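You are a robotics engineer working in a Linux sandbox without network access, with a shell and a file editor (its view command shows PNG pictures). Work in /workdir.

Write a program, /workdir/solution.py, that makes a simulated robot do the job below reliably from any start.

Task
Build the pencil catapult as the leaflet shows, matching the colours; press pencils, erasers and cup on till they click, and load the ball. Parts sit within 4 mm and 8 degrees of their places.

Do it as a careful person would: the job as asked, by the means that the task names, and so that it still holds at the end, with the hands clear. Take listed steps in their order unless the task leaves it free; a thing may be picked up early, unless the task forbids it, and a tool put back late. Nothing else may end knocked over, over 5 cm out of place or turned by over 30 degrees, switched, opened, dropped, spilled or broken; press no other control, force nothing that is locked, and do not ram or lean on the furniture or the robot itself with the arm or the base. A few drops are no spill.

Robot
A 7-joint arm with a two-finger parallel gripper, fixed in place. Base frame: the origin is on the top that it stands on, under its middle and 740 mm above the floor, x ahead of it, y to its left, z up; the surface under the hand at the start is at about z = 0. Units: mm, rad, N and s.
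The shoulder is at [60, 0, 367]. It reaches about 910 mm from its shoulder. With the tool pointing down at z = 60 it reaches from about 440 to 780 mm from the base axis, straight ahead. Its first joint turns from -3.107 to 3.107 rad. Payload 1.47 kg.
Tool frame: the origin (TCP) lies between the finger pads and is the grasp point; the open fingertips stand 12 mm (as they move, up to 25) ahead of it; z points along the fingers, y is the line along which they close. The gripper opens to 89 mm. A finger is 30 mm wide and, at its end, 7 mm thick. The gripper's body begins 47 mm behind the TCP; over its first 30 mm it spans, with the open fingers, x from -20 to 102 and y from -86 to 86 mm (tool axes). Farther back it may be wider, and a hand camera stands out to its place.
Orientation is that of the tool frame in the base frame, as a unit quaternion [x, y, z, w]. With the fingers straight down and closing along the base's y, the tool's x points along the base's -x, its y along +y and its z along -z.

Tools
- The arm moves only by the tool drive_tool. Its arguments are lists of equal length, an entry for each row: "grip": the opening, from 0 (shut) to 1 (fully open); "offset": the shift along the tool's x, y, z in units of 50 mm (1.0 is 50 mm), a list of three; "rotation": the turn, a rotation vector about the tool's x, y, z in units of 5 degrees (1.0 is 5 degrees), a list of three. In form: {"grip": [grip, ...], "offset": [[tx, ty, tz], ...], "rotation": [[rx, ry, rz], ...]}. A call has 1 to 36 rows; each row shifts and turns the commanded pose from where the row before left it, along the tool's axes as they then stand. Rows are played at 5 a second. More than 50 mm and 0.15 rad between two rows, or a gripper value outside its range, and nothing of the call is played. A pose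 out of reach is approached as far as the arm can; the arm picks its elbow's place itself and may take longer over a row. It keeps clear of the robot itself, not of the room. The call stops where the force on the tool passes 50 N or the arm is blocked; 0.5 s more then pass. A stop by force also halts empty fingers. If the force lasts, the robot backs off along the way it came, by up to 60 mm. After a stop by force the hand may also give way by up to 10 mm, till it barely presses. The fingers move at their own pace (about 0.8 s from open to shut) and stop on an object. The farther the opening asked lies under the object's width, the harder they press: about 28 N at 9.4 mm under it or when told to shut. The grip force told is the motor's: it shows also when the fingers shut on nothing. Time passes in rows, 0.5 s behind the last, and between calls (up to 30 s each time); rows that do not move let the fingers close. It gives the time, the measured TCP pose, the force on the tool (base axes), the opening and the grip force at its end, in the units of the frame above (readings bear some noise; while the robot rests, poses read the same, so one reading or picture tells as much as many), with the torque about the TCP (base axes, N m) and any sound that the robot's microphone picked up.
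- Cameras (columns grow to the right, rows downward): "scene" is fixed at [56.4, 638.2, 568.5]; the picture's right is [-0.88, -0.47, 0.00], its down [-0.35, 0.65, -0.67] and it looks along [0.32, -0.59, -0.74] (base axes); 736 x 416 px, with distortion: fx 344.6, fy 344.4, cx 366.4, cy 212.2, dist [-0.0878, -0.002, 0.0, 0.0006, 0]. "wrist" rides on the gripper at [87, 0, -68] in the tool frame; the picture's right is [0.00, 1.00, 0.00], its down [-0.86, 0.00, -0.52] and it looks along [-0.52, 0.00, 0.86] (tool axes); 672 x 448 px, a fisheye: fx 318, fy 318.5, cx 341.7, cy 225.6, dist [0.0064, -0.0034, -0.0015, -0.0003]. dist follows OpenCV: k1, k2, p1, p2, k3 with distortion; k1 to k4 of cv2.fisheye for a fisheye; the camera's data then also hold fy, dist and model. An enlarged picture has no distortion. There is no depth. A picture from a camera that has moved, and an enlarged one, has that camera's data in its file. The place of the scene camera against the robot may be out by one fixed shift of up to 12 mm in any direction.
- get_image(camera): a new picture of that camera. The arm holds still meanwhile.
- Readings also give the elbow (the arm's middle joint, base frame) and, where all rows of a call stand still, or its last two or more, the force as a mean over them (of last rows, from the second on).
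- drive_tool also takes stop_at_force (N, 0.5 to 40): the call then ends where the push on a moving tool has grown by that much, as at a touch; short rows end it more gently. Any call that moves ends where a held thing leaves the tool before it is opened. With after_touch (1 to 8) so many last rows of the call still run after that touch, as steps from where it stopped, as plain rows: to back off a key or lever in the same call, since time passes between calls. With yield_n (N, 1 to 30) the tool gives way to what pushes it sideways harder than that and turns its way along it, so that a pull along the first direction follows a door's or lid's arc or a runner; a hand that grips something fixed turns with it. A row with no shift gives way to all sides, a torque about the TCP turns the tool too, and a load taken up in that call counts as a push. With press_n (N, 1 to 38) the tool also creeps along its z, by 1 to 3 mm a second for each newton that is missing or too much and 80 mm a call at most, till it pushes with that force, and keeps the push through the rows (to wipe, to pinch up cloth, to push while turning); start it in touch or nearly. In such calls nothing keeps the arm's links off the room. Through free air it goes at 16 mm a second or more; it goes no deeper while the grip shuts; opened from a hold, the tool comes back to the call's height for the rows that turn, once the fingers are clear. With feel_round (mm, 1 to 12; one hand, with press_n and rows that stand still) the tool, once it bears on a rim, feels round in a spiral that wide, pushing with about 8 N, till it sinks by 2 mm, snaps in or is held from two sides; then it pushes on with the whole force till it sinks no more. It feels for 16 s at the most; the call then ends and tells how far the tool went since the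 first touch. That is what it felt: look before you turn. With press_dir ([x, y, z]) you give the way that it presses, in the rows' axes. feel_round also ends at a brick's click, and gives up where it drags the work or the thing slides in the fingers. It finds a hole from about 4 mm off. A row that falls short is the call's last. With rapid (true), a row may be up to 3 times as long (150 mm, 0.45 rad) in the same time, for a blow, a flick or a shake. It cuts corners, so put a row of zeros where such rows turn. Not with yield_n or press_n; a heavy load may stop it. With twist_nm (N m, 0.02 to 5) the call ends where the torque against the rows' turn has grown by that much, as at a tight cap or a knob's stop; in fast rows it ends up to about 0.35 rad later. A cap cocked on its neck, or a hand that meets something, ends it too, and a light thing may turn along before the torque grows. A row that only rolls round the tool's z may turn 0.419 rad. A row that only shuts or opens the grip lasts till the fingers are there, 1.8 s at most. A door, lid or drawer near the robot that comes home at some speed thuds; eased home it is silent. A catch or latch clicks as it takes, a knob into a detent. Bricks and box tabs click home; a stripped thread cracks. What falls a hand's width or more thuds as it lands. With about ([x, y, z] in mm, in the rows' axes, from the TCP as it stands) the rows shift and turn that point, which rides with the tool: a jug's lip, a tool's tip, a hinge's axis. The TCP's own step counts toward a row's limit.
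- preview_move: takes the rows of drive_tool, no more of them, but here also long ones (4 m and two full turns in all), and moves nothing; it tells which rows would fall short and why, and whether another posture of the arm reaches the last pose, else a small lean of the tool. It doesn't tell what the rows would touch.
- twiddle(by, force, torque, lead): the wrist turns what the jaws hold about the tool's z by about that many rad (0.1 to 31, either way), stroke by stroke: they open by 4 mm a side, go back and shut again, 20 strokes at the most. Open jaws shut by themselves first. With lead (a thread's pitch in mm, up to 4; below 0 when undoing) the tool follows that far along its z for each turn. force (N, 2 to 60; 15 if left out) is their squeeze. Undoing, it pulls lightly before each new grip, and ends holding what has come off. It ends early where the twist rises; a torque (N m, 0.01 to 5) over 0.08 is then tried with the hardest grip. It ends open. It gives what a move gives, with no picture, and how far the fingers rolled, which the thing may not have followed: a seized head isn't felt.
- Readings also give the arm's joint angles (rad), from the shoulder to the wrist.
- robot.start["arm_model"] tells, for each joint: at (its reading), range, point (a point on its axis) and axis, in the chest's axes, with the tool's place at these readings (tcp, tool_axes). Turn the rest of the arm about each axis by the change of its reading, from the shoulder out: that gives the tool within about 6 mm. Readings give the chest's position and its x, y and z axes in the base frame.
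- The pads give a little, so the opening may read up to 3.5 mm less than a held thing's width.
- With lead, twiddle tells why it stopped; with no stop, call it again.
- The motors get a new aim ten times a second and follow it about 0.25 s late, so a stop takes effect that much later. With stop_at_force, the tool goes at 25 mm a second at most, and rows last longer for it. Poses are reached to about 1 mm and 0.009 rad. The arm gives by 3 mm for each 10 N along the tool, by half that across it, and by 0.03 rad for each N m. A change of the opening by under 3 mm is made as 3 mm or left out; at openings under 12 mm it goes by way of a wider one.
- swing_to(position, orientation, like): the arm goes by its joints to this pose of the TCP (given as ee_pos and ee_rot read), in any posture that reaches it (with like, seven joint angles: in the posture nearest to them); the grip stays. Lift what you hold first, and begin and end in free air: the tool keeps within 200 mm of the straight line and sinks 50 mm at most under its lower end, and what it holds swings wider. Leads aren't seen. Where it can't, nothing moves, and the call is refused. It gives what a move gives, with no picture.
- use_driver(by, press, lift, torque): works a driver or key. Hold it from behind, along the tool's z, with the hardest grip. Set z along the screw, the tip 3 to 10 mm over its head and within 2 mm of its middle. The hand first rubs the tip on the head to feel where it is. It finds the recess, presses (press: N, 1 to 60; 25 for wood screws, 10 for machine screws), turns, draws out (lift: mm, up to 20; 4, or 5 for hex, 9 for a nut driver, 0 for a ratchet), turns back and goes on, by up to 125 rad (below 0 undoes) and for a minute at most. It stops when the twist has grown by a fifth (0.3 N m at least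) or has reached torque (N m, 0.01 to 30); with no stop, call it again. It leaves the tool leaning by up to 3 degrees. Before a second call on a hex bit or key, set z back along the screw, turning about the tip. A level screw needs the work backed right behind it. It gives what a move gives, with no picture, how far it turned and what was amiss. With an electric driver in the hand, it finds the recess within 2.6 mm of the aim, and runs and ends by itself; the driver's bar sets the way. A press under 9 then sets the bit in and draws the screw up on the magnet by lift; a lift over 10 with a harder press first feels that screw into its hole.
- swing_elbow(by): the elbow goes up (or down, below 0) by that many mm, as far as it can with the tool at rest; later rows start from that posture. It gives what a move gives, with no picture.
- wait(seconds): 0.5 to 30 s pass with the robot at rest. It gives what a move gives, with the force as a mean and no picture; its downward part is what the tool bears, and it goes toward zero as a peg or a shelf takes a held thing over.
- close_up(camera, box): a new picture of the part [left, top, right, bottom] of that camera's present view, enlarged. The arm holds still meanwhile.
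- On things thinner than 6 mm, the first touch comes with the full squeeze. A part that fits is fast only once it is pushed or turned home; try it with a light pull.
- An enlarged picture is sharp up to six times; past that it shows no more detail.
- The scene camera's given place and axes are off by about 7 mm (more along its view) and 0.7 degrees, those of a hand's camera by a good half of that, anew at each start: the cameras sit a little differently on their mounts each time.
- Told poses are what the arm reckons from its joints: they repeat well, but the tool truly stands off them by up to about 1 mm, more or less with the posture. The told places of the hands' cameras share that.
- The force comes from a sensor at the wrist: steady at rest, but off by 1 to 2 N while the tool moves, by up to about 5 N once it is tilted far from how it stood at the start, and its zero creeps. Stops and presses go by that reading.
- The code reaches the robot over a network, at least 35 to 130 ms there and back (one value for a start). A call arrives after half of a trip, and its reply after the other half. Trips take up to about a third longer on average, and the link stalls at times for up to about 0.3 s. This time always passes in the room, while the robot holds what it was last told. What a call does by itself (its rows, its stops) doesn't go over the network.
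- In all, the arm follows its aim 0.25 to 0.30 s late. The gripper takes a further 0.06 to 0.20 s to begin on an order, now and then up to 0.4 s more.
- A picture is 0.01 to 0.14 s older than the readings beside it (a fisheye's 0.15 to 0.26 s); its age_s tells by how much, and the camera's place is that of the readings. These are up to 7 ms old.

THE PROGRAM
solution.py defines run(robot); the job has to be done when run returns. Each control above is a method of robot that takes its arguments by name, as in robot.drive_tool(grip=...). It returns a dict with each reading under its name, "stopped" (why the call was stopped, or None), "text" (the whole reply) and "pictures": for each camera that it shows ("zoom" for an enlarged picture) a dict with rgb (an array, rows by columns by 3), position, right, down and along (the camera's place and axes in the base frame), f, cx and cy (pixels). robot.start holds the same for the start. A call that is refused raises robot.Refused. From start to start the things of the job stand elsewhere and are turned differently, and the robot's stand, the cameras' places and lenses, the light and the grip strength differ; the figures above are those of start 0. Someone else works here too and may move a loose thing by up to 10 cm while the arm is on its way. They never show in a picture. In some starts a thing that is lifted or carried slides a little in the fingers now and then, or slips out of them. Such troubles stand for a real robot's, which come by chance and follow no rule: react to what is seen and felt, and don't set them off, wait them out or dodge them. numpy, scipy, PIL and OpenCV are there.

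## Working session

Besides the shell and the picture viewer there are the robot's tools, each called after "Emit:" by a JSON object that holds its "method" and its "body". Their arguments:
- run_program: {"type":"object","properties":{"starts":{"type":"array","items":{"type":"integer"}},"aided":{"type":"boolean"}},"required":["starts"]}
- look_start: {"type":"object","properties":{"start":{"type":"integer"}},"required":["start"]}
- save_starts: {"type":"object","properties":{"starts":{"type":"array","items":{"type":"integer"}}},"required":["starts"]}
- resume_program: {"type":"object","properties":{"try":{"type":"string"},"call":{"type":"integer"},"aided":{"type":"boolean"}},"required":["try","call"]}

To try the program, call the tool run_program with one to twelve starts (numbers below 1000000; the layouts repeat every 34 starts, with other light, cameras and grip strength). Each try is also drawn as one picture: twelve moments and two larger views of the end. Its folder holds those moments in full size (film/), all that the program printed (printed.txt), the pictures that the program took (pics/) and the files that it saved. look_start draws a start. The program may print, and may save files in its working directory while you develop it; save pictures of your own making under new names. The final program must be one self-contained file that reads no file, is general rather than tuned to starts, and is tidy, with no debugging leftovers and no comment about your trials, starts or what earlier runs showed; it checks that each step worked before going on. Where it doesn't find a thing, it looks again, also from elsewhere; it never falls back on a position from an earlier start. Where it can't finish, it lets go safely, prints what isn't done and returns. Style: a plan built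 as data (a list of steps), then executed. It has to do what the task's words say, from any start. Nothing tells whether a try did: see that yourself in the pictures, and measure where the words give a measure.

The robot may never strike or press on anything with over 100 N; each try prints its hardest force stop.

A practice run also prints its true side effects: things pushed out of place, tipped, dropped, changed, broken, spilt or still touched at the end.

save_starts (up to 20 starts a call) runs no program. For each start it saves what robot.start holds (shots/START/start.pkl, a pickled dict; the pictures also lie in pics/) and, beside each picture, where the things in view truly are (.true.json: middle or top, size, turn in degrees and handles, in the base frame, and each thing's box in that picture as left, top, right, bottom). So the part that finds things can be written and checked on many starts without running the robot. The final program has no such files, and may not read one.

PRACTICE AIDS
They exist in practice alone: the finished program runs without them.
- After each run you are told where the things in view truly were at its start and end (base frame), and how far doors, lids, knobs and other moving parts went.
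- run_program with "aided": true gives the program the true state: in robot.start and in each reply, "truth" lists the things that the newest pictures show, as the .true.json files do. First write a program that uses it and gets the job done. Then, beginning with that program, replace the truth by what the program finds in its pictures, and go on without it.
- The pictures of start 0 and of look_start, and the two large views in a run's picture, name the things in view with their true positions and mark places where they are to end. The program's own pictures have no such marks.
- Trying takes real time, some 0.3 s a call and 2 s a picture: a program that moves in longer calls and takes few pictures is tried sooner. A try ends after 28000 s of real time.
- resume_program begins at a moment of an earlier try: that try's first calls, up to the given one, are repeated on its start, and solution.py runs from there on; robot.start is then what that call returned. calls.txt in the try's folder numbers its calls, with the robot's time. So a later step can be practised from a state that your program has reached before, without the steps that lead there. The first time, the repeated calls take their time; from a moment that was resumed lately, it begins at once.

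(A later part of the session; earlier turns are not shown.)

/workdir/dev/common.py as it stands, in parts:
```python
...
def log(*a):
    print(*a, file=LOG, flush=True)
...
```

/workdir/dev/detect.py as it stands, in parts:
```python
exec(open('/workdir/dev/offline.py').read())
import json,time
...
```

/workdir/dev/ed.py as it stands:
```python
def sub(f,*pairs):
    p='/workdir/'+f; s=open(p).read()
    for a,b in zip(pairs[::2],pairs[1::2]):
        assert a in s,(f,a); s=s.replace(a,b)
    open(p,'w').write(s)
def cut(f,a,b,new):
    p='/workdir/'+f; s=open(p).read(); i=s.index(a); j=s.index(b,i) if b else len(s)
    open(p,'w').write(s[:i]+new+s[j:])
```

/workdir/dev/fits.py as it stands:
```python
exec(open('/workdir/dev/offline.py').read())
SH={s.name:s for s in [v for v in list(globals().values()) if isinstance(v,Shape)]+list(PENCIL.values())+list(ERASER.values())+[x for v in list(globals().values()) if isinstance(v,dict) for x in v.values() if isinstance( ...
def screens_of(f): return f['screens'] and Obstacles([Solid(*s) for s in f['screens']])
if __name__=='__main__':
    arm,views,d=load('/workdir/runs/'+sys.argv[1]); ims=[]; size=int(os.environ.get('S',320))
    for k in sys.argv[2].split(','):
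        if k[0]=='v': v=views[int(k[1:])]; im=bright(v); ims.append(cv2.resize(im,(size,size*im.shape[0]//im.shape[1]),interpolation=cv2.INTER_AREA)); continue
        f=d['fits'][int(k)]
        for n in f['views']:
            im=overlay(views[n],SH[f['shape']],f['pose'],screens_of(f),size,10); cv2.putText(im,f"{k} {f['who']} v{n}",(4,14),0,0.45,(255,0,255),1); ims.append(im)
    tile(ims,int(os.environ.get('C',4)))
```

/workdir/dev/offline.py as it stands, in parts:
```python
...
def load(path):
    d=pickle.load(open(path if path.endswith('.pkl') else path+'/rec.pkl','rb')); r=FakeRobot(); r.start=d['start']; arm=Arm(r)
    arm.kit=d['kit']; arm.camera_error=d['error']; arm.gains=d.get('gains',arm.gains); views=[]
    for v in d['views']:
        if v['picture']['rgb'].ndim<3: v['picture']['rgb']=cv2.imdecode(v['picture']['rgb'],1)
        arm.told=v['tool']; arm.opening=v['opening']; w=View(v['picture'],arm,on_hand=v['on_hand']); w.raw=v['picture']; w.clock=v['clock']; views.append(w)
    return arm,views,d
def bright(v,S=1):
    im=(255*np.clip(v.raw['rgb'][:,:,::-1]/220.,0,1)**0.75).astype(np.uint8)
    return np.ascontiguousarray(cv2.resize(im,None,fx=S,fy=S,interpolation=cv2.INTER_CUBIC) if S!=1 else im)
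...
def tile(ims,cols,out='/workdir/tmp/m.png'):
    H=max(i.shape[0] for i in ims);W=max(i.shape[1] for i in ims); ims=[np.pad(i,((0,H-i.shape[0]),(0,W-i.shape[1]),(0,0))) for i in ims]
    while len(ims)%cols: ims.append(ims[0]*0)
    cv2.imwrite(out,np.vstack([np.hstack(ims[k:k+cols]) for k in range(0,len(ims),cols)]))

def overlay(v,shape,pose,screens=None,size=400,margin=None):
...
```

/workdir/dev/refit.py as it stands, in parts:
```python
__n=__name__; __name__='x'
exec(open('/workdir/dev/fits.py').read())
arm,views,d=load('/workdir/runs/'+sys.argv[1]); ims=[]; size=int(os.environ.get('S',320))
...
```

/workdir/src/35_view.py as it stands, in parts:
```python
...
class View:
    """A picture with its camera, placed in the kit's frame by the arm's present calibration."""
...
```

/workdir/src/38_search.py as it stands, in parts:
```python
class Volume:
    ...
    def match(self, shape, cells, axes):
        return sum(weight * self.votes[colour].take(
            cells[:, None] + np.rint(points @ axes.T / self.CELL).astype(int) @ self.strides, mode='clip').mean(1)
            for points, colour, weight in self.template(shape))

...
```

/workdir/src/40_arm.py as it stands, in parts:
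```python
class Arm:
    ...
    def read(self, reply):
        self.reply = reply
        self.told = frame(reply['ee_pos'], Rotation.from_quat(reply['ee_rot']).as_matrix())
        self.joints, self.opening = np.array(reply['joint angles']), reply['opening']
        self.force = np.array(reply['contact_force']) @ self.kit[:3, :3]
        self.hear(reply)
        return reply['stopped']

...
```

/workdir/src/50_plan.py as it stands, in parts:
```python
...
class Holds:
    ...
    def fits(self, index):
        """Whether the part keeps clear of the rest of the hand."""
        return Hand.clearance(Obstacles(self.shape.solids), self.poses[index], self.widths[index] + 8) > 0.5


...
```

```bash
cd /workdir; cat > dev/lg.sh <<'E'
#!/bin/bash
# lg.sh run [from-pattern] [to-pattern]: compact log
sed -e 's/q=\[[^]]*\] //; s/   drive t=/ d /; s/   swing t=/ s /; s/{.stop_at_force.: \([0-9]*\)}/S\1/; s/  */ /g; s/\[ /[/g; s/ \]/]/g; s/ g=[0-9.]*//' -e "s/'stops so far: [^']*'\(, \)\?//; s/ \[\]//; s/\['stopped in row [0-9]*: the fo'\]/STOP/; s/ n=[0-9]* \(\[\|S\)/ \1/" runs/$1/log.txt | awk -v p="$2" -v e="$3" 'f&&e!=""&&$0~e{exit} f||p==""||$0~p{f=1;print}' | cut -c1-${W:-200}
E
grep -m1 "passed its limit" runs/021_start5/log.txt | cut -c100-600; grep "height_over_seat" runs/021_start5/log.txt | sed 's/  */ /g' | tail -22 | cut -c1-140
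```

```text
he hardest at 50 N', 'stopped in row 1: the force on the tool passed its limit at 50 N (the readings are from after the stop); the commanded pose is now the measured one']
 fit#139 height_over_seat cup v[142] sup=0.92/0.92 n=85 d=[ 1.02 -0.9 -4.03] [-2.37 0.44 0. ] at [ 0.94 83.09 85.88]
 fit#140 height_over_seat cup v[143] sup=0.23/0.23 n=82 d=[ 0.93 -1.55 -1.04] [0.19 0.15 0. ] at [ 0.9 82.88 80.86]
 fit#141 height_over_seat cup v[143] sup=0.45/0.45 n=73 d=[ 0.98 -3.1 0.24] [ 0.88 -0.19 0. ] at [ 1.02 81.45 90.14]
 fit#142 height_over_seat cup v[144] sup=0.99/0.99 n=84 d=[ 0.58 -3.16 5.27] [-1.12 1.4 0. ] at [ 0.34 81.04 87.18]
 fit#143 height_over_seat cup v[144] sup=0.99/0.99 n=84 d=[ 0.43 -2.85 -2.32] [-0.98 1.33 0. ] at [ 0.2 81.38 87.58]
 fit#144 height_over_seat cup v[145] sup=0.94/0.94 n=81 d=[ 0.91 -3.62 4.17] [-0.95 0.42 0. ] at [ 0.83 80.61 86.07]
 fit#145 height_over_seat cup v[145] sup=0.93/0.93 n=81 d=[ 0.61 -3.62 -3.6 ] [-0.91 0.54 0. ] at [ 0.52 80.62 86.3 ]
 fit#148 height_over_seat cup v[152] sup=0.34/0.34 n=86 d=[-0.61 0.81 -1.21] [ 0.1 -0.19 0. ] at [-0.58 85.23 80.69]
 fit#149 height_over_seat cup v[152] sup=0.49/0.49 n=80 d=[-2.45 0.37 2.68] [ 0.41 -0.82 0. ] at [-2.31 84.84 92.58]
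 fit#150 height_over_seat cup v[153] sup=0.77/0.77 n=85 d=[-4.78 -3.37 -0.45] [-0.56 -1.06 0. ] at [-4.59 80.94 81.45]
 fit#151 height_over_seat cup v[153] sup=0.15/0.15 n=84 d=[ 0.17 -0.03 0.83] [0.01 0.02 0. ] at [ 0.17 84.37 90.73]
 fit#152 height_over_seat cup v[154] sup=0.22/0.22 n=86 d=[-0.74 -0.12 0.63] [-0.17 0.04 0. ] at [-0.74 84.25 82.53]
 fit#153 height_over_seat cup v[154] sup=0.23/0.23 n=84 d=[-0.53 -0.52 -0.23] [-0.11 -0.11 0. ] at [-0.51 83.86 89.67]
 fit#159 height_over_seat cup v[163] sup=0.84/0.84 n=84 d=[ 1.43 -2. 4.27] [-0.87 0.12 0. ] at [ 1.41 82.25 86.17]
 fit#160 height_over_seat cup v[163] sup=0.83/0.83 n=83 d=[ 1.49 -1.65 -3.32] [-0.51 0.09 0. ] at [ 1.47 82.66 86.58]
 fit#161 height_over_seat cup v[164] sup=0.87/0.87 n=82 d=[-0.21 -1.87 3.84] [-0.98 -0.39 0. ] at [-0.14 82.36 85.74]
 fit#162 height_over_seat cup v[164] sup=0.84/0.84 n=82 d=[-0.65 -1.66 -3.75] [-0.95 -0.14 0. ] at [-0.63 82.58 86.16]
 fit#163 height_over_seat cup v[165] sup=0.89/0.89 n=86 d=[ 0. -2.03 2.49] [-0.22 0.95 0. ] at [-0.17 82.33 84.39]
 fit#164 height_over_seat cup v[166] sup=0.80/0.80 n=86 d=[ 1.08 -1.53 0.99] [-0.95 0.07 0. ] at [ 1.07 82.71 82.89]
 fit#198 height_over_seat ball v[190] sup=0.98/0.98 n=19 d=[ 3.42 -0.77 1.48] [0. 0. 0.] at [ 3.42 83.63 104.18]
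 fit#199 height_over_seat ball v[191] sup=0.82/0.82 n=32 d=[1.83 1.52 5.3 ] [0. 0. 0.] at [ 1.83 85.92 108. ]
 fit#200 height_over_seat ball v[192] sup=0.94/0.94 n=19 d=[1.84 1.65 0.65] [0. 0. 0.] at [ 1.84 86.05 103.35]
```

View /workdir/runs/021_start5/film.png

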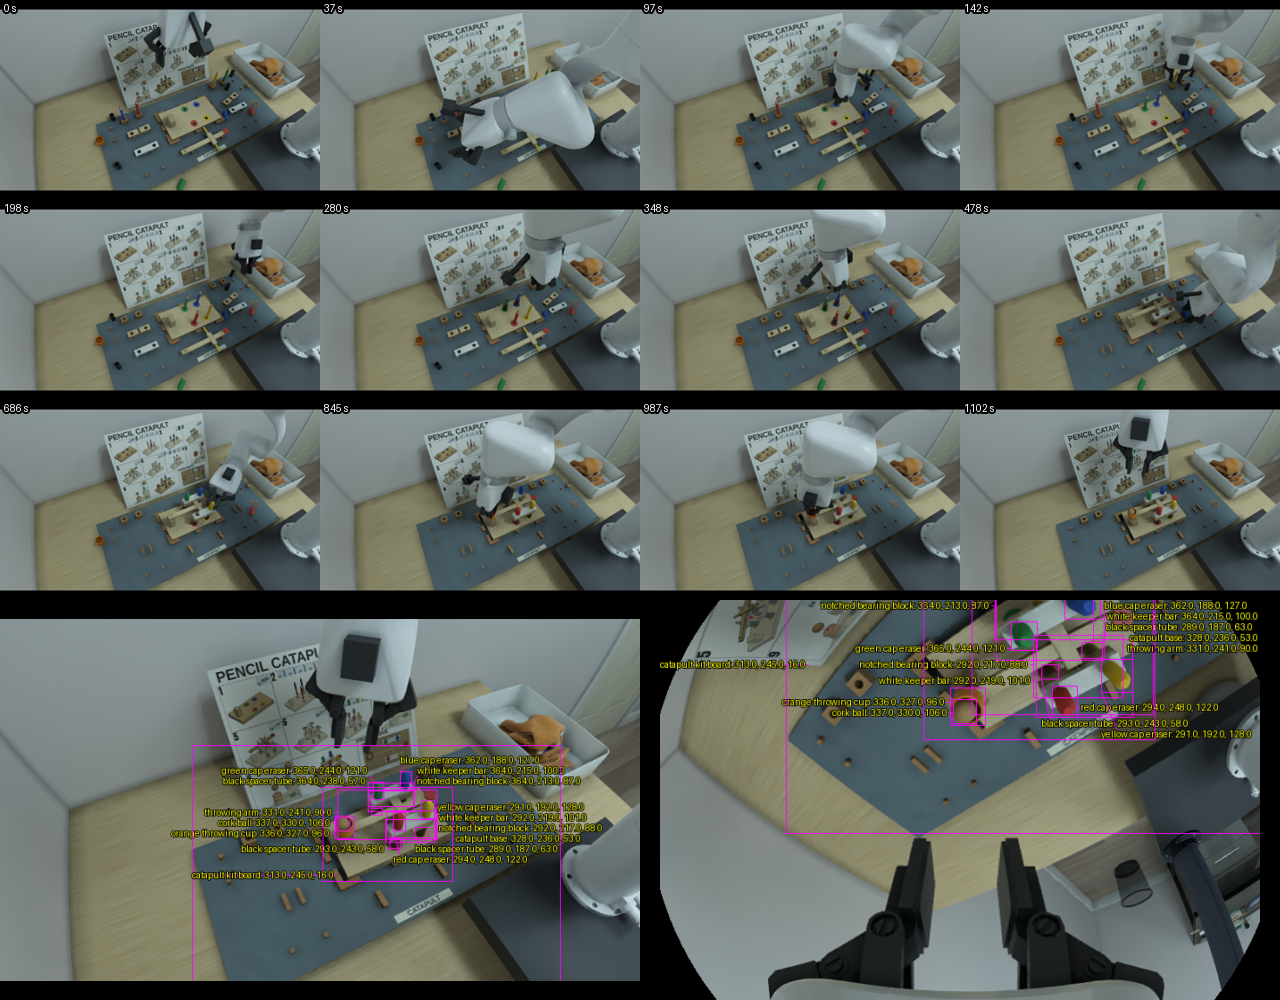

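```bash
cd /workdir; dev/lg.sh 021_start5 "step 8" "step 9" | grep -v "^ s \|fit.*measure " | head -75 | cut -c1-150;  dev/lg.sh 021_start5 "step 7, red" "step 8" | tail -3
```

```text
## step 8, cup on the arm's peg
 plan cup at [47. 348. 21.] axis [0. 0.03 1.] c=0.3 op=46.8 pick z[-0. -0.03 -1.] place z[0. 0. -1.] x[0.26 0.97 0.] held [0. 0. 28.] 0.5s
 d 734.1 [53.9 289.5 121.5] F=[0.1 0.1 0.2] op=47.2
 d 735.5 [47.3 349.1 87.3] F=[0.3 0.1 0.2] op=47.2
 d 736.5 [47.2 348.6 87.1] F=[0.2 -0.1 0.6] op=47.2
 d 739.0 S6 [47.5 348.7 39.6] F=[0.1 0.1 0.6] op=47.2
 d 740.2 [47.5 348.6 39.5] F=[-0. 0.3 0.6] op=31.6
 d 741.7 S20 [47.3 348.6 61.2] F=[-0. 0.1 0.5] op=31.6
 d 743.3 [47.4 348.7 86.6] F=[0.3 -0.2 0.1] op=31.6
 fit#116 measure_hold cup v[127] sup=0.69/0.69 n=78 d=[0.21 0.49 0.62] [-0.22 -3.04 -0.] at [0.43 83.63 138.67]
 fit#117 measure_hold cup v[127] sup=0.76/0.76 n=80 d=[-2.46 0.36 4.17] [-0.1 -4.09 -0.] at [-0.49 80.84 135.14]
 fit#118 sight throwing arm v[128] sup=0.55/0.55 n=32 d=[1.24 0.24 -0.] [0. 0. 0.02] at [1.27 -24.76 77.3]
 d 747.8 [1.1 83.3 131.] F=[0.1 -0.1 0.2] op=31.6
 d 750.0 S6 [0.6 83.8 121.3] F=[-0.1 -0.4 0.3] op=31.6
 d 751.3 S4 [0.4 83.2 113.3] F=[0. -0.4 0.8] op=31.6 STOP
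 d 752.5 [1.4 84. 112.6] F=[-1.8 -2. 8.8] op=31.6
 d 753.7 [1. 84.2 111.4] F=[-0.7 -2.2 8.8] op=31.6 ['heard: snap', ]
 d 754.5 [1. 84.4 111.5] F=[-0.2 -1.1 3.6] op=31.6
 d 755.5 [0.8 84.7 111.1] F=[-0.2 -0.4 1.] op=39.6
 d 756.9 [0.9 84.5 168.9] F=[0.1 -0.1 0.3] op=39.6
 fit#119 height_over_seat cup v[129] sup=0.97/0.97 n=86 d=[5.95 0.92 0.39] [0.43 0.08 0.] at [5.93 85.4 82.29]
 fit#120 height_over_seat cup v[129] sup=0.31/0.31 n=86 d=[2.76 1.12 -5.64] [0.06 0.39 0.] at [2.7 85.53 84.26]
 fit#121 height_over_seat cup v[130] sup=0.98/0.98 n=84 d=[4.74 1.02 2.12] [-0. 0.7 0.] at [4.62 85.42 84.02]
 fit#122 height_over_seat cup v[130] sup=0.98/0.98 n=84 d=[4.43 0.91 -5.45] [-0.03 0.73 0.] at [4.3 85.31 84.45]
 fit#123 height_over_seat cup v[131] sup=0.97/0.97 n=86 d=[5.15 0.93 0.72] [-0.29 -0.04 0.] at [5.15 85.28 82.62]
 fit#124 height_over_seat cup v[131] sup=0.18/0.18 n=84 d=[0.12 -0.45 -2.57] [0.12 0.02 0.] at [0.12 83.97 87.33]
 TROUBLE the cup is not in its place
 search v[132, 133, 134] 1.7s [('cup', [6.0, 85.0, 92.0])]
 plan cup at [6. 85. 92.] axis [0.01 -0.01 1.] c=0.5 op=46.8 pick z[-0.01 0.01 -1.] place z[0. 0. -1.] x[0. 1. 0.] held [0. 0. 28.] 13.4s
 d 785.8 [14.3 144.2 203.2] F=[0.2 -0.2 0.5] op=46.8
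 d 787.1 [6.1 84.8 168.9] F=[0. -0.4 0.] op=46.8
 d 788.3 [6.7 86. 168.5] F=[0.5 -0.3 0.2] op=46.8
 d 791.2 S6 [6.8 85.6 111.5] F=[-0.1 -0.4 0.] op=46.8
 d 792.4 [6.6 85.3 111.4] F=[-0.7 -1.1 0.7] op=32.0
 d 793.9 S20 [5.9 86.4 131.9] F=[0.1 -0.5 -4.] op=32.0
 d 794.7 [5.5 85.7 169.2] F=[-0.1 -0.3 -4.3] op=32.4
 fit#127 measure_hold cup v[138] sup=0.53/0.53 n=72 d=[-0.24 0.02 -0.27] [0.01 0.16 -0.] at [-0.06 82.79 140.11]
 fit#128 measure_hold cup v[138] sup=0.47/0.47 n=84 d=[-4.37 0.01 4.75] [0.03 -20.06 0.] at [-0.09 73.41 135.95]
 fit#129 measure_hold cup v[138] sup=0.56/0.56 n=84 d=[-11.6 0.01 10.54] [-0.01 -11.31 -0.] at [-0.08 63.43 131.49]
 fit#130 measure_hold cup v[138] sup=0.86/0.86 n=74 d=[-12.75 0.51 6.02] [-0.26 -5.71 0.09] at [0.49 73.8 134.57]
 fit#131 measure_hold cup v[138] sup=0.56/0.56 n=84 d=[-10.17 0.06 8.77] [0.02 12.62 0.02] at [-0.04 64.65 133.37]
 fit#132 measure_hold cup v[138] sup=0.55/0.55 n=37 d=[-2.42 0.06 -0.43] [-0.07 16.85 0.07] at [0.01 93.51 148.44]
 fit#133 sight throwing arm v[139] sup=0.18/0.18 n=38 d=[-0.89 -0.19 0.] [0. -0. 0.] at [-0.89 -25.19 77.3]
 d 799.6 [-0.3 99.2 133.5] F=[-0.5 -2.6 -1.2] op=31.6
 d 801.0 S6 [-0.3 101.1 124.3] F=[-0.1 -1.8 0.] op=31.6
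 d 802.3 S4 [0.1 101.4 116.5] F=[0.1 -0.5 0.3] op=31.6 STOP
 d 803.5 [0.1 101.7 115.5] F=[0. -3.5 6.7] op=31.6
 d 804.8 [0.1 102.8 115.1] F=[-1.8 -2.6 10.9] op=31.6
 d 806.0 [0.4 103.1 114.9] F=[-2.4 -3.6 15.2] op=31.6
 d 807.1 [0.4 103. 114.] F=[-0.8 -2.9 17.3] op=31.6
 d 808.4 [0.6 104. 111.2] F=[-0.4 -1.1 15.9] op=31.6
 d 809.5 [0.7 104.2 109.8] F=[0.1 -0.7 16.6] op=31.2
 d 810.8 [0.7 105.3 107.3] F=[0.1 0. 16.8] op=31.2
 d 811.9 [0.8 105.6 106.] F=[-0.5 -0.9 18.1] op=30.8
 d 812.8 [0.6 105.1 106.4] F=[1.1 -1.6 2.1] op=30.8
 d 814.6 [0.4 105.1 106.8] F=[0.5 0.8 0.2] op=39.6
 d 816.0 [0.1 104.2 164.3] F=[0.8 0.8 0.] op=39.6
 fit#134 height_over_seat cup v[140] sup=0.91/0.91 n=83 d=[1.42 -0.35 4.] [-1.62 0.5 0.] at [1.33 83.77 85.91]
 fit#135 height_over_seat cup v[140] sup=0.89/0.89 n=83 d=[1.43 -0.1 -3.76] [-1.37 0.4 0.] at [1.36 84.06 86.15]
 fit#136 height_over_seat cup v[141] sup=0.93/0.93 n=85 d=[0.48 -0.46 3.98] [-0.37 0.42 0.] at [0.41 83.87 85.88]
 fit#137 height_over_seat cup v[141] sup=0.93/0.93 n=85 d=[0.45 -0.68 -3.76] [-0.39 0.44 0.] at [0.37 83.65 86.14]
 fit#138 height_over_seat cup v[142] sup=0.92/0.92 n=85 d=[0.71 -1.02 3.54] [-2.49 0.44 0.] at [0.63 82.95 85.45]
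 fit#139 height_over_seat cup v[142] sup=0.92/0.92 n=85 d=[1.02 -0.9 -4.03] [-2.37 0.44 0.] at [0.94 83.09 85.88]
 d 828.0 [0.7 83. 185.] F=[-0.2 -0.3 0.3] op=21.6
 d 828.9 [0.9 82.6 148.9] F=[0.3 -0.4 -0.3] op=21.6
 d 830.3 S6 [1.1 83.1 139.] F=[0.1 -0.5 0.3] op=21.6
 d 831.5 S4 [1.4 83.1 132.7] F=[-0.2 -0.8 1.2] op=21.6 STOP
 d 832.7 [1.8 83.3 132.3] F=[-0.6 -1.8 5.8] op=22.0
 d 833.9 [1.9 83.7 132.2] F=[-1.1 -3.2 12.3] op=22.0
 d 835.1 [2.4 83.7 132.] F=[-1.5 -3.7 15.7] op=22.4
 d 836.9 [2.6 83.3 130.9] F=[0.3 -3.1 14.8] op=18.8
 d 838.0 [2.9 83.2 130.4] F=[-1.4 -4. 22.2] op=21.2
 d 839.2 [3.2 83.1 130.3] F=[-1.6 -3.8 25.2] op=21.2
 d 840.5 [3.3 83.1 130.2] F=[-1.7 -3.7 28.6] op=21.6
 d 842.8 [1.8 86.6 130.9] F=[-0.5 -2.1 6.8] op=18.8 ['stopped in row 3: the held thing left the tool; the commanded pose is now the measured one']
 d 727.4 [-47.5 21.7 165.9] F=[0.3 3.8 1.8] op=24.0
 fit#113 height_over_seat red eraser v[123] sup=0.98/0.98 n=45 d=[0.15 0.6 -0.38] [-0.28 -0.08 0.] at [-35.83 3.51 91.92]
== checkpoint 17 call 545 t=728.5
```

```bash
cd /workdir; cat > tmp/a.py <<'E'
import re,glob,sys
for f in sorted(glob.glob(f'/workdir/runs/{sys.argv[1]}_start*/log.txt')):
    rows={}
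    for l in open(f):
        m=re.match(r'\s*fit#(\d+) measure_hold (.*?) v\[(\d+)\] sup=([\d.]+)/\S+ n=(\d+) d=\[(.*?)\] \[(.*?)\]',l)
        if m: rows.setdefault(m[3],[]).append((m[1],m[2],float(m[4]),m[5],[round(float(x),1) for x in m[6].split()],round(float(m[7].split()[1]),1)))
    for v,r in rows.items():
        if r[0][2]<0.8 or max(map(abs,r[1][4]))>2.5 and r[1][2]>r[0][2]+0.02: print(f.split('/')[-2][4:],r[0][0],r[0][1],'n',r[0][3],*[(x[2],x[4][0],x[4][2],x[5]) for x in r[:2]],len(r))
E
python3 tmp/a.py 021
```

```text
start0 8 green pencil n 39 (0.79, -0.3, -0.1, -0.9) (0.77, -2.1, 1.3, -0.0) 2
start0 47 block n 112 (0.77, 0.1, 1.7, -1.3) (0.91, -1.2, 3.6, -0.3) 2
start0 127 ball n 29 (0.67, 0.8, 0.4, 0.0) (0.69, 2.4, -1.0, 0.0) 2
start0 130 ball n 28 (0.62, 0.1, -0.1, 0.0) (0.71, 1.7, -1.6, 0.0) 2
start0 133 ball n 29 (0.7, 0.2, -0.2, 0.0) (0.7, 1.6, -1.6, 0.0) 2
start0 135 ball n 28 (0.75, 0.2, -0.2, 0.0) (0.75, 1.0, -0.9, 0.0) 2
start10 42 block n 115 (0.76, -0.4, 0.3, 0.4) (0.86, -2.1, 1.9, -0.4) 2
start10 93 blue eraser n 25 (0.55, 0.4, 0.5, 0.5) (0.94, 2.3, 1.1, 1.5) 2
start11 2 blue pencil n 35 (0.75, 0.1, 0.0, 0.8) (0.82, 1.9, 0.5, -1.6) 2
start11 29 tube n 18 (0.9, -0.1, 0.2, 0.3) (0.95, -2.4, 3.5, 0.1) 2
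start11 125 ball n 29 (0.66, 0.4, 0.2, 0.0) (0.67, 1.3, -0.7, 0.0) 2
start2 2 blue pencil n 36 (0.81, 0.4, 0.0, 1.8) (0.86, 4.3, -0.3, -2.3) 2
start2 8 green pencil n 38 (0.82, 0.4, 0.1, 1.9) (0.86, 3.1, 0.7, -1.2) 2
start4 20 red pencil n 45 (0.76, 0.3, 0.0, 1.7) (0.9, 1.6, 1.1, -0.3) 2
start4 101 block n 113 (0.75, -0.0, 0.5, -0.0) (0.83, -1.2, 1.6, -0.7) 2
start4 106 block n 102 (0.75, 0.3, 1.0, -0.5) (0.79, -0.1, 1.5, -0.8) 2
start4 111 throwing arm n 141 (0.77, 0.5, 0.0, 0.2) (0.79, 0.5, 0.2, 0.1) 2
start5 61 block n 100 (0.75, -0.1, 0.5, -0.1) (0.78, -0.4, 0.9, -0.3) 2
start5 84 blue eraser n 26 (0.81, 1.3, 1.4, 0.0) (0.99, -0.9, 4.1, -0.0) 2
start5 116 cup n 78 (0.69, 0.2, 0.6, -3.0) (0.76, -2.5, 4.2, -4.1) 2
start5 127 cup n 72 (0.53, -0.2, -0.3, 0.2) (0.47, -4.4, 4.8, -20.1) 6
start5 156 cup n 67 (0.5, 0.4, 0.6, 0.6) (0.95, -9.9, 6.1, 15.3) 2
start5 167 ball n 29 (0.62, 0.7, 0.4, 0.0) (0.63, 1.5, -0.4, 0.0) 2
start5 170 ball n 30 (0.61, 0.0, -0.2, 0.0) (0.62, 0.6, -0.8, 0.0) 2
start5 173 ball n 29 (0.6, 0.1, -0.1, 0.0) (0.6, 0.6, -0.6, 0.0) 6
start5 179 ball n 29 (0.68, 0.4, 0.1, 0.0) (0.68, 0.9, -0.3, 0.0) 2
start5 183 ball n 29 (0.71, 0.6, 0.2, 0.0) (0.71, 1.2, -0.5, 0.0) 2
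start5 186 ball n 29 (0.71, 0.3, -0.0, 0.0) (0.7, 0.9, -0.6, 0.0) 2
start5 189 ball n 29 (0.7, -0.1, -0.2, 0.0) (0.7, 0.3, -0.6, 0.0) 2
start5 191 ball n 28 (0.75, 0.1, -0.1, 0.0) (0.76, 0.4, -0.4, 0.0) 2
start5 195 ball n 29 (0.74, 0.3, 0.1, 0.0) (0.78, 1.4, -1.0, 0.0) 2
start6 84 red eraser n 25 (0.61, 0.5, 0.4, 0.3) (0.98, 2.1, 0.3, -1.2) 2
start7 20 red pencil n 40 (0.89, 0.3, 0.7, -0.3) (0.94, 3.0, -0.4, -2.7) 2
start7 25 tube n 19 (0.94, 0.0, 0.5, 0.6) (0.99, -1.5, 2.6, 3.9) 2
start7 33 tube n 34 (0.76, 0.4, 0.9, 1.1) (0.92, -1.5, 2.2, 3.4) 2
start7 37 tube n 23 (0.84, 0.1, 0.3, 0.1) (1.0, -2.3, 3.8, 6.4) 2
start7 47 block n 108 (0.73, 1.1, 1.9, 0.2) (0.88, -0.7, 3.9, -0.9) 2
start7 65 blue eraser n 24 (0.76, 0.7, 0.4, 0.0) (0.94, 2.3, -0.5, -0.9) 2
start7 102 green eraser n 15 (0.18, 0.1, 0.2, 0.3) (1.0, 1.7, 2.4, 0.3) 2
start7 135 yellow eraser n 24 (0.32, 0.8, 0.6, 0.6) (0.97, 3.3, 0.9, -0.6) 2
start7 179 ball n 28 (0.66, -0.0, -0.1, 0.0) (0.66, 0.2, -0.4, 0.0) 2
start7 182 ball n 29 (0.61, -0.0, -0.1, 0.0) (0.64, 0.2, -0.3, 0.0) 2
start8 2 blue pencil n 62 (0.83, -0.1, 0.6, -0.4) (0.92, -3.6, 1.7, 3.8) 2
start8 8 green pencil n 39 (0.92, -0.5, 0.1, -1.6) (0.96, -4.5, 2.0, 1.5) 2
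start8 20 red pencil n 40 (0.91, 0.5, 0.7, 0.5) (0.96, 2.6, 0.2, -1.3) 2
start8 48 tube n 15 (0.86, -0.2, 0.5, 0.8) (1.0, -2.4, 3.3, 2.3) 2
start8 61 block n 116 (0.77, -0.1, 0.7, -0.1) (0.84, -1.0, 1.6, -0.7) 2
start8 66 block n 112 (0.75, -1.1, 0.2, 0.3) (0.92, -2.9, 1.9, -0.6) 2
start8 208 ball n 29 (0.65, 0.3, -0.0, 0.0) (0.65, 1.1, -0.8, 0.0) 2
start8 211 ball n 29 (0.67, 0.2, -0.2, 0.0) (0.69, 0.8, -0.9, 0.0) 2
start8 214 ball n 29 (0.72, 0.2, -0.1, 0.0) (0.7, 0.7, -0.6, 0.0) 2
start8 216 ball n 29 (0.71, -0.1, -0.3, 0.0) (0.71, 0.3, -0.7, 0.0) 2
start9 80 yellow eraser n 23 (0.3, -0.1, -0.1, -0.1) (0.94, 3.1, 1.6, 1.8) 2
start9 91 red eraser n 25 (0.71, 0.8, 0.6, 0.6) (0.95, 1.1, 0.9, 4.6) 2
start9 102 ball n 25 (0.61, -0.0, -0.1, 0.0) (0.61, 0.2, -0.4, 0.0) 2
start9 105 ball n 25 (0.6, 0.1, -0.0, 0.0) (0.6, 0.3, -0.2, 0.0) 2
start9 108 ball n 25 (0.61, -0.1, -0.1, 0.0) (0.61, -0.1, -0.1, 0.0) 2
start9 110 ball n 25 (0.69, 0.1, 0.0, 0.0) (0.69, 0.1, -0.0, 0.0) 2
start9 114 ball n 25 (0.77, 0.5, 0.1, 0.0) (0.71, 1.3, -0.8, 0.0) 2
```

```bash
cd /workdir; export OMP_NUM_THREADS=1; cat > dev/mf.py <<'E'
# mf.py RUN start:fit ...  overlays of fits from several starts
exec(open('/workdir/dev/fits.py').read().split("if __name__")[0])
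ims=[];cache={};size=int(os.environ.get('S',320))
for a in sys.argv[2:]:
    s,ks=a.split(':')
    if s not in cache: cache[s]=load(f'/workdir/runs/{sys.argv[1]}_start{s}')
    arm,views,d=cache[s]
    for k in ks.split(','):
        if k[0]=='v': im=bright(views[int(k[1:])]); ims.append(cv2.resize(im,(size,size*im.shape[0]//im.shape[1]),interpolation=cv2.INTER_AREA)); continue
        f=d['fits'][int(k)]
        for n in f['views']:
            im=overlay(views[n],SH[f['shape']],f['pose'],screens_of(f),size,10); cv2.putText(im,f"s{s} {k} {f['who']} v{n}",(4,14),0,0.45,(255,0,255),1); ims.append(im)
tile(ims,int(os.environ.get('C',4)))
E
python3 dev/mf.py 021 5:116,117,119,167 0:47,48 7:37,38 8:2,3 9:102,114
```

```text
bash:  5082 Killed                     python3 dev/mf.py 021 5:116,117,119,167 0:47,48 7:37,38 8:2,3 9:102,114
```

View /workdir/tmp/m.png

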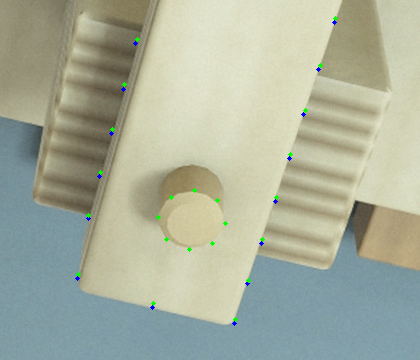

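```bash
cd /workdir; export OMP_NUM_THREADS=1; cat > tmp/e.py <<'E'
exec(open('/workdir/dev/ed.py').read())
cut('dev/offline.py',"    arm.kit=d['kit']","def bright",'''    arm.kit=d['kit']; arm.camera_error=d['error']; arm.gains=d.get('gains',arm.gains); arm.mount=d.get('mount',arm.mount)
    class Lazy:
        def __len__(s): return len(d['views'])
        def __getitem__(s,k):
            if isinstance(k,slice): return [s[i] for i in range(len(s))[k]]
            v=d['views'][k]; p=dict(v['picture'])
            if p['rgb'].ndim<3: p['rgb']=cv2.imdecode(p['rgb'],1)
            arm.told=v['tool']; arm.opening=v['opening']; w=View(p,arm,on_hand=v['on_hand']); w.raw=p; w.clock=v['clock']; return w
    return arm,Lazy(),d
''')
E
python3 tmp/e.py; python3 dev/mf.py 021 5:116,117,119,167 0:47,48 7:37,38 8:2,3 9:102,114
```

```text
(no output)
```

View /workdir/tmp/m.png

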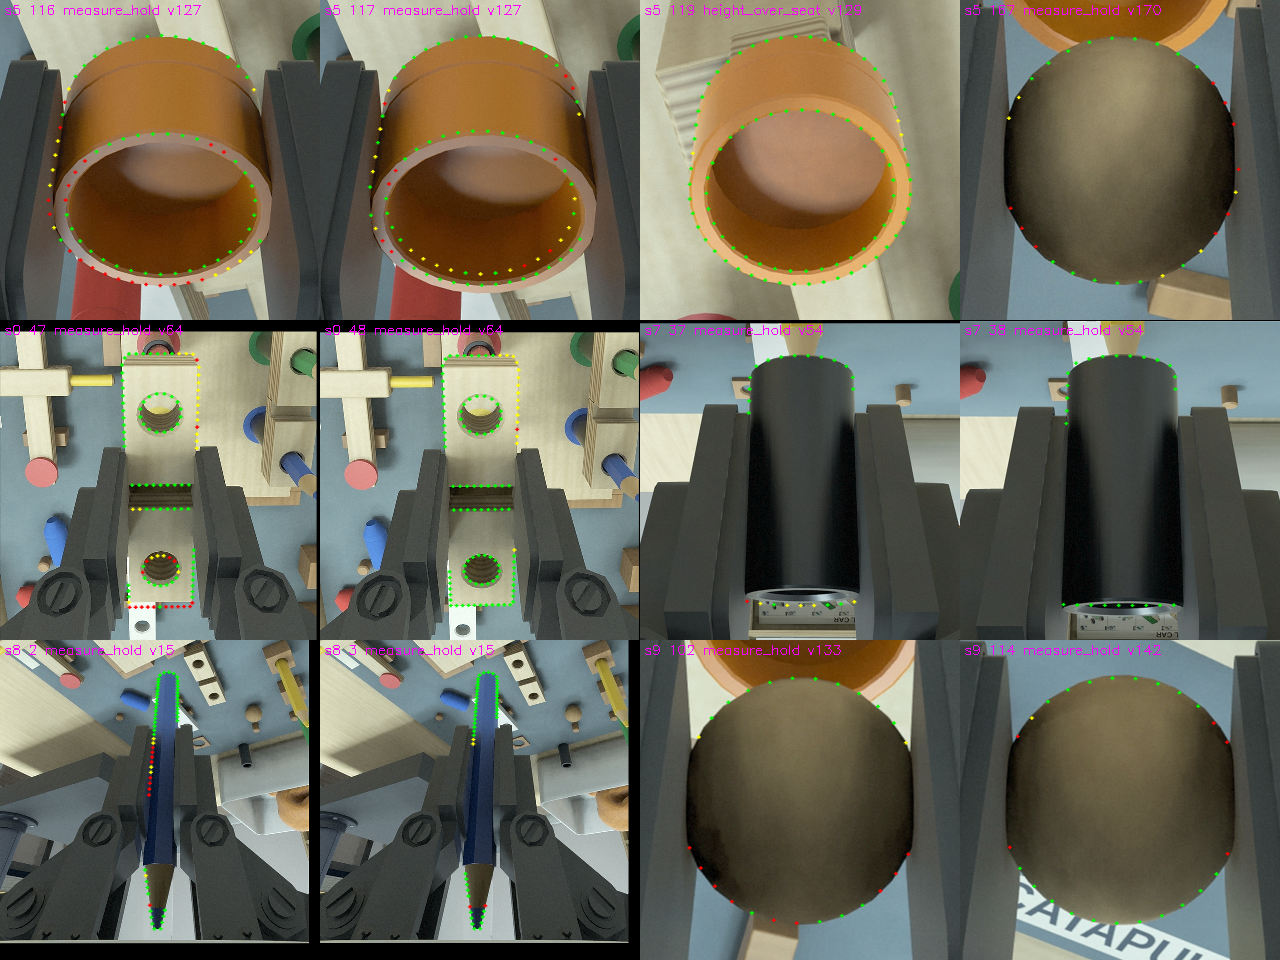

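```bash
cd /workdir; cat > dev/seat.py <<'E'
import re,glob,sys,numpy as np
V=lambda s:np.array([float(x) for x in s.split()])
FOOT={'tube':28.7,'block':64.3,'keeper':81.8,'throwing arm':77.3,'cup':81.9}
H={'tube':35.6,'keeper':8}
out={}
for f in sorted(glob.glob(f'/workdir/runs/{sys.argv[1]}_start*/log.txt')):
    fits=[];z=None
    for l in open(f):
        m=re.match(r'\s*(swing|drive) t=.*?\[([-\d. ]+)\]',l)
        if m:
            z=V(m[2])[2]
            if fits and "'stop_at_force': 4" in l:
                n=fits[0][0]
                if n in FOOT:
                    e=[zz-(z0-z)-FOOT[n] for _,_,zz,z0,_ in fits]; e=[x-H[n] if n in H and x>H[n]-3.5 and abs(x-H[n])<abs(x) else x for x in e]
                    out.setdefault(n,[]).append(f"{f.split('/')[-2][9:]}#{fits[0][4]}:{e[0]:.1f}/{e[1]:.1f}({fits[0][1]:.2f}/{fits[1][1]:.2f})"+('' if 'stopped' in l else 'free'))
                fits=[]
        m=re.match(r'\s*fit#(\d+) measure_hold (.*?) v\[(\d+)\] sup=([\d.]+).* at \[(.*?)\]',l)
        if m: fits.append((m[2],float(m[4]),V(m[5])[2],z,m[1]))
        if 'plan ' in l or 'TROUBLE' in l: fits=[]
for n,r in out.items(): print(n,' '.join(r))
E
python3 dev/seat.py 021
```

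```text
tube 0#25:-1.1/-2.0(1.00/1.00) 0#29:-1.1/-1.2(1.00/1.00)free 0#33:-0.0/-0.3(1.00/1.00) 0#37:0.3/1.7(0.91/0.91) 1#25:-0.3/-1.0(0.96/0.98) 1#29:0.0/-1.5(1.00/1.00) 1#33:5.8/5.3(0.98/0.99) 1#37:1.1/1.9(0.87/0.89) 10#25:-0.1/-1.8(1.00/0.99) 10#29:0.0/-1.8(0.99/0.98) 10#33:0.5/1.4(0.88/0.88) 10#37:-0.5/-0.5(1.00/1.00) 11#25:0.2/0.1(1.00/1.00) 11#29:0.7/-1.0(0.90/0.95) 11#33:0.5/0.9(0.94/0.96) 11#37:0.0/-0.1(0.93/0.95) 2#28:-0.6/-0.5(1.00/1.00) 2#32:-1.2/-1.3(0.83/0.90) 3#25:-0.2/-1.1(0.95/1.00) 3#29:-0.0/-0.2(0.99/0.99) 4#25:-0.5/-2.4(1.00/0.97)free 4#69:-0.2/-0.5(0.94/0.92) 4#73:-0.4/-1.3(0.96/0.95) 4#96:-0.6/-1.5(0.91/1.00)free 5#25:-0.2/-1.4(0.99/1.00) 5#48:-0.2/-1.5(0.99/0.96) 5#52:8.0/7.3(0.90/0.93) 5#56:-0.2/-1.7(0.88/0.97) 6#25:-0.8/-1.5(0.99/1.00) 6#29:-0.2/-0.4(1.00/0.99) 6#33:-0.2/-1.0(0.97/0.98) 6#37:-0.3/-0.3(1.00/1.00) 7#25:-0.2/-1.1(0.94/0.99) 7#29:-0.6/-2.1(1.00/0.99)free 7#33:-2.4/32.0(0.76/0.92) 7#37:16.1/14.6(0.84/1.00) 8#25:-0.4/-1.9(0.99/1.00) 8#48:0.1/-1.2(0.86/1.00) 8#52:-0.1/-0.2(1.00/0.98) 8#56:-0.2/-1.7(0.98/0.97) 9#25:0.4/-0.1(1.00/1.00) 9#29:-0.5/-2.3(0.98/0.98) 9#33:0.5/0.6(1.00/1.00) 9#40:-0.2/-1.2(0.92/0.97)free
block 0#42:-0.1/-0.5(0.81/0.84) 0#47:1.5/-0.7(0.77/0.91) 1#42:-0.3/-1.2(0.82/0.89) 1#47:-0.0/-0.3(0.83/0.85) 10#42:0.3/-1.3(0.76/0.86) 10#47:0.3/-0.7(0.81/0.86) 11#42:1.2/0.4(0.86/0.87) 11#47:0.2/-0.4(0.83/0.85) 4#101:0.9/-0.2(0.75/0.83) 4#106:-0.1/-0.5(0.75/0.79) 5#61:-0.0/-0.3(0.75/0.78) 5#66:0.0/-0.9(0.84/0.86) 6#42:-0.3/-0.7(0.86/0.86) 6#47:-0.1/-0.6(0.87/0.85) 7#42:0.3/-0.4(0.85/0.88) 7#47:1.2/-0.8(0.73/0.88) 8#61:0.8/-0.2(0.77/0.84) 8#66:0.9/-0.8(0.75/0.92) 9#47:0.8/-0.3(0.81/0.87) 9#52:0.2/-0.6(0.87/0.89)
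throwing arm 0#52:-0.3/-0.3(0.80/0.81)free 1#52:-0.3/-0.2(0.85/0.86) 10#52:0.4/0.2(0.83/0.82)free 11#52:0.2/0.8(0.81/0.78) 4#111:-0.3/-0.4(0.77/0.79) 5#71:-0.8/-0.3(0.83/0.85) 6#52:-1.0/-1.2(0.80/0.81) 7#52:-1.1/-1.1(0.81/0.82)free 8#71:-0.2/-0.4(0.82/0.82) 9#57:-0.4/-0.3(0.82/0.81)
keeper 0#56:1.1/0.8(0.98/0.98) 0#60:0.5/0.2(0.95/0.95) 1#56:0.7/0.4(0.92/0.92) 1#60:0.8/0.1(0.96/0.95) 10#56:0.8/0.8(0.91/0.91) 10#60:1.2/0.5(0.92/0.91) 11#56:1.0/0.8(0.89/0.88) 11#60:0.9/0.7(0.89/0.89) 4#115:0.1/-0.3(0.85/0.86) 4#119:0.6/-0.3(0.89/0.90) 5#75:0.2/-0.3(0.87/0.87) 5#79:0.7/-0.2(0.90/0.91) 6#56:0.7/0.2(0.96/0.96) 6#60:-0.4/-0.7(0.94/0.93) 7#56:0.1/-0.4(0.91/0.92) 7#60:0.4/-0.1(0.97/0.96) 8#75:0.3/-0.2(0.89/0.88) 8#79:0.5/-0.0(0.88/0.88) 9#61:1.1/0.7(0.91/0.93) 9#65:0.5/-0.1(0.89/0.90)
cup 0#121:4.9/4.5(0.95/0.95) 1#113:1.8/1.5(0.96/0.91) 11#119:6.3/5.1(0.93/1.00) 5#116:2.0/-1.6(0.69/0.76) 5#127:5.9/1.7(0.53/0.47) 5#156:6.7/1.6(0.50/0.95) 6#93:4.8/5.0(0.95/0.96) 7#173:2.1/1.6(0.86/0.86) 8#202:4.2/4.1(0.97/0.96) 9#96:3.6/3.5(1.00/1.00)
```

```bash
cd /workdir; export OMP_NUM_THREADS=1; python3 dev/mf.py 021 5:v128,v129,v130,v131; for s in 0 1 6 7 8 9 11; do echo "== $s"; dev/lg.sh 021_start$s "measure_hold cup" "step 9" | grep "S4\|snap\|sight\|height" | cut -c1-130; done
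```

```text
== 0
 fit#123 sight throwing arm v[113] sup=0.41/0.41 n=15 d=[-0.76 -0. -0.] [0. 0. 0.01] at [-0.75 -25. 77.3]
 d 702.6 S4 [-2. 89. 120.6] F=[0.3 -0.1 0.6] op=31.4 STOP
 d 704.9 S4 [-1.9 89.5 117.7] F=[-0. -0.6 1.6] op=31.4 STOP
 d 710.0 [-1.4 90.3 116.2] F=[-0.9 -2.4 17.5] op=31.4 ['heard: snap']
 fit#124 height_over_seat cup v[114] sup=0.97/0.97 n=89 d=[0.49 1.04 0.47] [-0.1 -0.1 0.] at [0.51 85.42 82.37]
== 1
 fit#115 sight throwing arm v[105] sup=0.62/0.62 n=31 d=[0.36 0.68 -0.] [-0. -0. 0.05] at [0.44 -24.32 77.3]
 d 613.2 S4 [0.6 85.4 112.6] F=[-0.9 -1.1 1.3] op=31.5 STOP
 d 618.0 [1.7 86.6 110.7] F=[-1.9 -2.7 16.] op=31.5 ['heard: snap']
 fit#116 height_over_seat cup v[106] sup=0.97/0.97 n=86 d=[1.46 2.02 0.8] [0.04 0.43 0.] at [1.39 86.43 82.7]
== 6
 fit#95 sight throwing arm v[119] sup=0.51/0.51 n=33 d=[0.35 0.77 -0.] [-0. 0. 0.] at [0.36 -24.23 77.3]
 d 650.9 S4 [-0. 84.1 116.1] F=[0.1 0.4 -0.5] op=30.7 STOP
 d 657.5 [1.1 85.8 111.6] F=[-0.6 -1.5 14.6] op=30.7 ['heard: snap']
 fit#96 height_over_seat cup v[120] sup=0.99/0.99 n=86 d=[0.95 2.41 0.33] [0.47 0.3 0.] at [0.9 86.89 82.23]
== 7
 fit#175 sight throwing arm v[109] sup=0.81/0.81 n=32 d=[0.91 0.41 -0.] [0. -0. 0.] at [0.92 -24.59 77.3]
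 d 672.0 S4 [1. 85.8 113.8] F=[-0.4 -0.8 2.] op=31.8 STOP
 d 675.8 [1.1 86.6 111.6] F=[-1.4 -2.2 13.9] op=31.8 ['heard: snap']
 fit#176 height_over_seat cup v[110] sup=0.98/0.98 n=86 d=[0.85 1.76 1.] [-0.27 0.09 0.] at [0.83 86.12 82.9]
== 8
 fit#204 sight throwing arm v[133] sup=0.58/0.58 n=23 d=[0.46 0.89 -0.] [-0. -0. 0.] at [0.47 -24.11 77.3]
 d 719.2 S4 [1.7 82.5 115.4] F=[0.1 0.2 -0.1] op=31.6 STOP
 d 727.3 [2.6 83.8 111.1] F=[-1.8 -1.7 16.7] op=31.6 ['heard: snap']
 fit#205 height_over_seat cup v[134] sup=0.99/0.99 n=87 d=[1.76 2.31 0.76] [0.46 0.1 0.] at [1.74 86.79 82.66]
== 9
 fit#98 sight throwing arm v[128] sup=0.49/0.00 n=3 d=[1.69 0. -0.] [0. 0. 0.02] at [1.73 -25. 77.3]
 d 738.3 S4 [-1.3 77.4 113.4] F=[0.4 -0.1 1.] op=31.0 STOP
 d 743.2 [-1. 77.7 109.1] F=[-0.5 -1.2 14.6] op=31.0 ['heard: snap']
 fit#99 height_over_seat cup v[129] sup=1.00/1.00 n=87 d=[1.28 0.45 0.26] [-0.05 0.13 0.] at [1.26 84.84 82.16]
== 11
 fit#121 sight throwing arm v[117] sup=0.54/0.00 n=5 d=[0.09 0.81 -0.] [0. -0. -0.] at [0.09 -24.19 77.3]
 d 656.1 S4 [-2.9 91.2 120.4] F=[-1.1 -0.4 -1.1] op=32.0 STOP
 d 664.1 [-3.3 92.8 114.4] F=[-3. -1.9 15.8] op=32.0 ['heard: snap']
 fit#122 height_over_seat cup v[118] sup=0.99/0.99 n=92 d=[0.6 1.42 0.02] [0.38 0.15 0.] at [0.57 85.89 81.92]
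```

View /workdir/tmp/m.png

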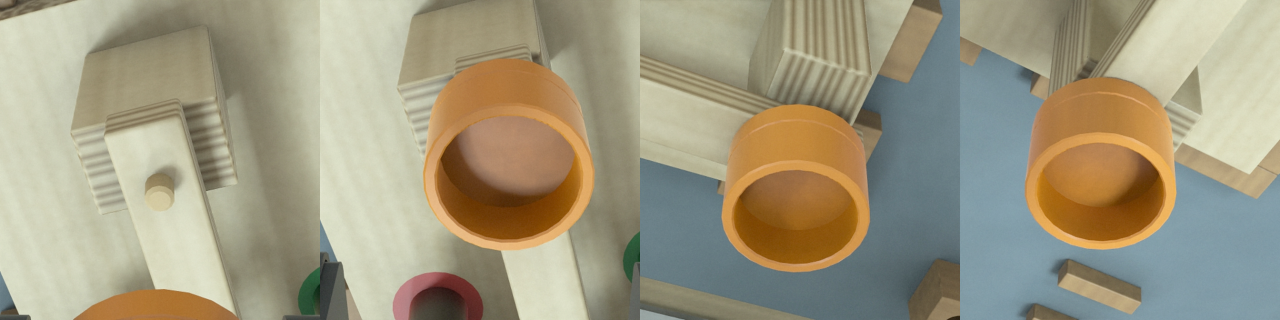

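```bash
cd /workdir; dev/lg.sh 021_start9 "step 9" | grep -v "^ s \|fit.*measure " | sed -n '2p;8,16p' | cut -c1-170; echo; dev/lg.sh 021_start4 "step 7, red" | head -12 | cut -c1-330; grep -A14 "step 7, red" runs/021_start4/log.txt | grep "drive" | head -2 | cut -c100-700; grep -A14 "step 7, red" runs/021_start4/log.txt | grep "swing" | tail -1;  grep -A14 "step 7, red" runs/021_start10/log.txt | grep "plan\|drive\|swing" | head -6 | cut -c1-420
```

```text
 plan ball at [-37. -323. 22.] axis [0. 0. 1.] c=3.5 op=37.4 pick z[0.07 0.25 -0.97] place z[0.25 0.07 -0.97] x[0.93 0.25 0.26] held [-2. 0. 20.] 1.2s
 d 762.0 S20 [-35.9 -326.1 64.3] F=[-0. 0.4 0.3] op=22.0 
 d 762.8 [-36.4 -326.2 89.9] F=[0.3 0.1 0.3] op=22.0 
 swing REFUSED [-0.18 0.33 -0.45 2.65 -2.17 -0.48 0.29] [0.37 0.25 -0.2 2.53 -1.32 -0.03 0.71] it found no way there; nothing moved
 fit#102 measure_hold ball v[133] sup=0.61/0.61 n=25 d=[-0.02 -0.02 -0.09] [0. 0. 0.] at [-0.2 84.54 151.69]
 fit#103 measure_hold ball v[133] sup=0.61/0.61 n=25 d=[0.22 -0.02 -0.36] [0. 0. 0.] at [-0.05 84.59 152.01]
 fit#104 sight cup v[134] sup=0.96/0.96 n=58 d=[-0.89 -0.44 0.] [0. -0. 0.] at [0.37 84.41 82.16]
 d 769.7 [-2.4 84.2 139.8] F=[0.4 0.4 0.4] op=22.0 
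 d 771.0 S6 [-2.5 84.7 131.7] F=[0.2 0.1 1.1] op=22.0 STOP
 TROUBLE the hand met something on its way in

## step 7, red eraser on its pencil
 plan red eraser at [-91. -219. 19.] axis [-0.66 -0.75 -0.] c=11.0 op=31.4 pick z[0.17 0.19 -0.97] place z[-0. -0.97 -0.26] x[0. 0.26 -0.97] held [18. 0. 27.] 0.8s
 s 618.9 [-37. -75.3 225.4] dq=0.00 op=24.0
 s 622.3 [189.7 -437.6 210.6] dq=0.02 op=24.0
 s 625.8 [-49.2 -263. 182.8] dq=0.03 op=24.0
 s 627.2 [-49.8 -262.8 122.4] dq=0.04 op=24.0
 d 628.3 [-49.9 -262.7 122.4] F=[0.3 0.5 0.7] op=31.2 
 d 629.4 [-64.4 -250. 111.5] F=[0.2 0.3 0.6] op=31.2 ["out of reach, approached as far as the arm can: row 1 (row 1: the arm would meet the robot's body; short by 12.0 mm and 0.0 rad)"]
 TROUBLE the hand met something
 plan red eraser at [-91. -219. 19.] axis [-0.66 -0.75 -0.] c=10.5 op=31.4 pick z[0.17 0.19 -0.97] place z[-0. -0.97 -0.26] x[0. 0.26 -0.97] held [18. 0. 27.] 0.8s
 s 631.2 [-49.2 -262.6 122.9] dq=0.05 op=31.2
 d 632.0 [-49.4 -262.4 122.7] F=[-0.1 0.5 0.3] op=31.2 

ed as far as the arm can: row 1 (row 1: the arm would meet the robot's body; short by 12.0 mm and 0.0 rad)"]
   swing t=631.2 [ -49.2 -262.6  122.9] q=[-1.77  0.38  1.61  2.74  2.62 -0.32  2.59] dq=0.05 op=31.2
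  plan  red eraser at [-109. -290.   19.] axis [-0.33 -0.94  0.  ] c=9.6 op=31.4 pick z[ 0.08  0.24 -0.97] place z[ 0.48 -0.84 -0.26] x[-0.13  0.22 -0.97] held [14.  0. 26.] 0.9s
   swing t=604.6 [-55.3 -41.7 226.9] q=[ 1.51  0.4   0.05  2.25 -1.03  1.61 -0.41] dq=0.01 op=24.0
   swing t=606.5 [-218.7  -27.    89.1] q=[ 0.64  0.49  0.62  2.31 -0.09  0.95  0.34] dq=0.01 op=24.0
   swing t=608.4 [-42.3 102.9 188.3] q=[-0.21  0.56  1.17  2.37  0.89  0.3   1.05] dq=0.03 op=24.0
   swing t=610.3 [ 134.5 -136.8  246.4] q=[-1.09  0.65  1.75  2.42  1.84 -0.38  1.77] dq=0.02 op=24.0
   swing t=612.1 [ -52.5 -312.4  312.8] q=[-1.96  0.76  2.33  2.49  2.74 -1.05  2.55] dq=0.01 op=24.0
```

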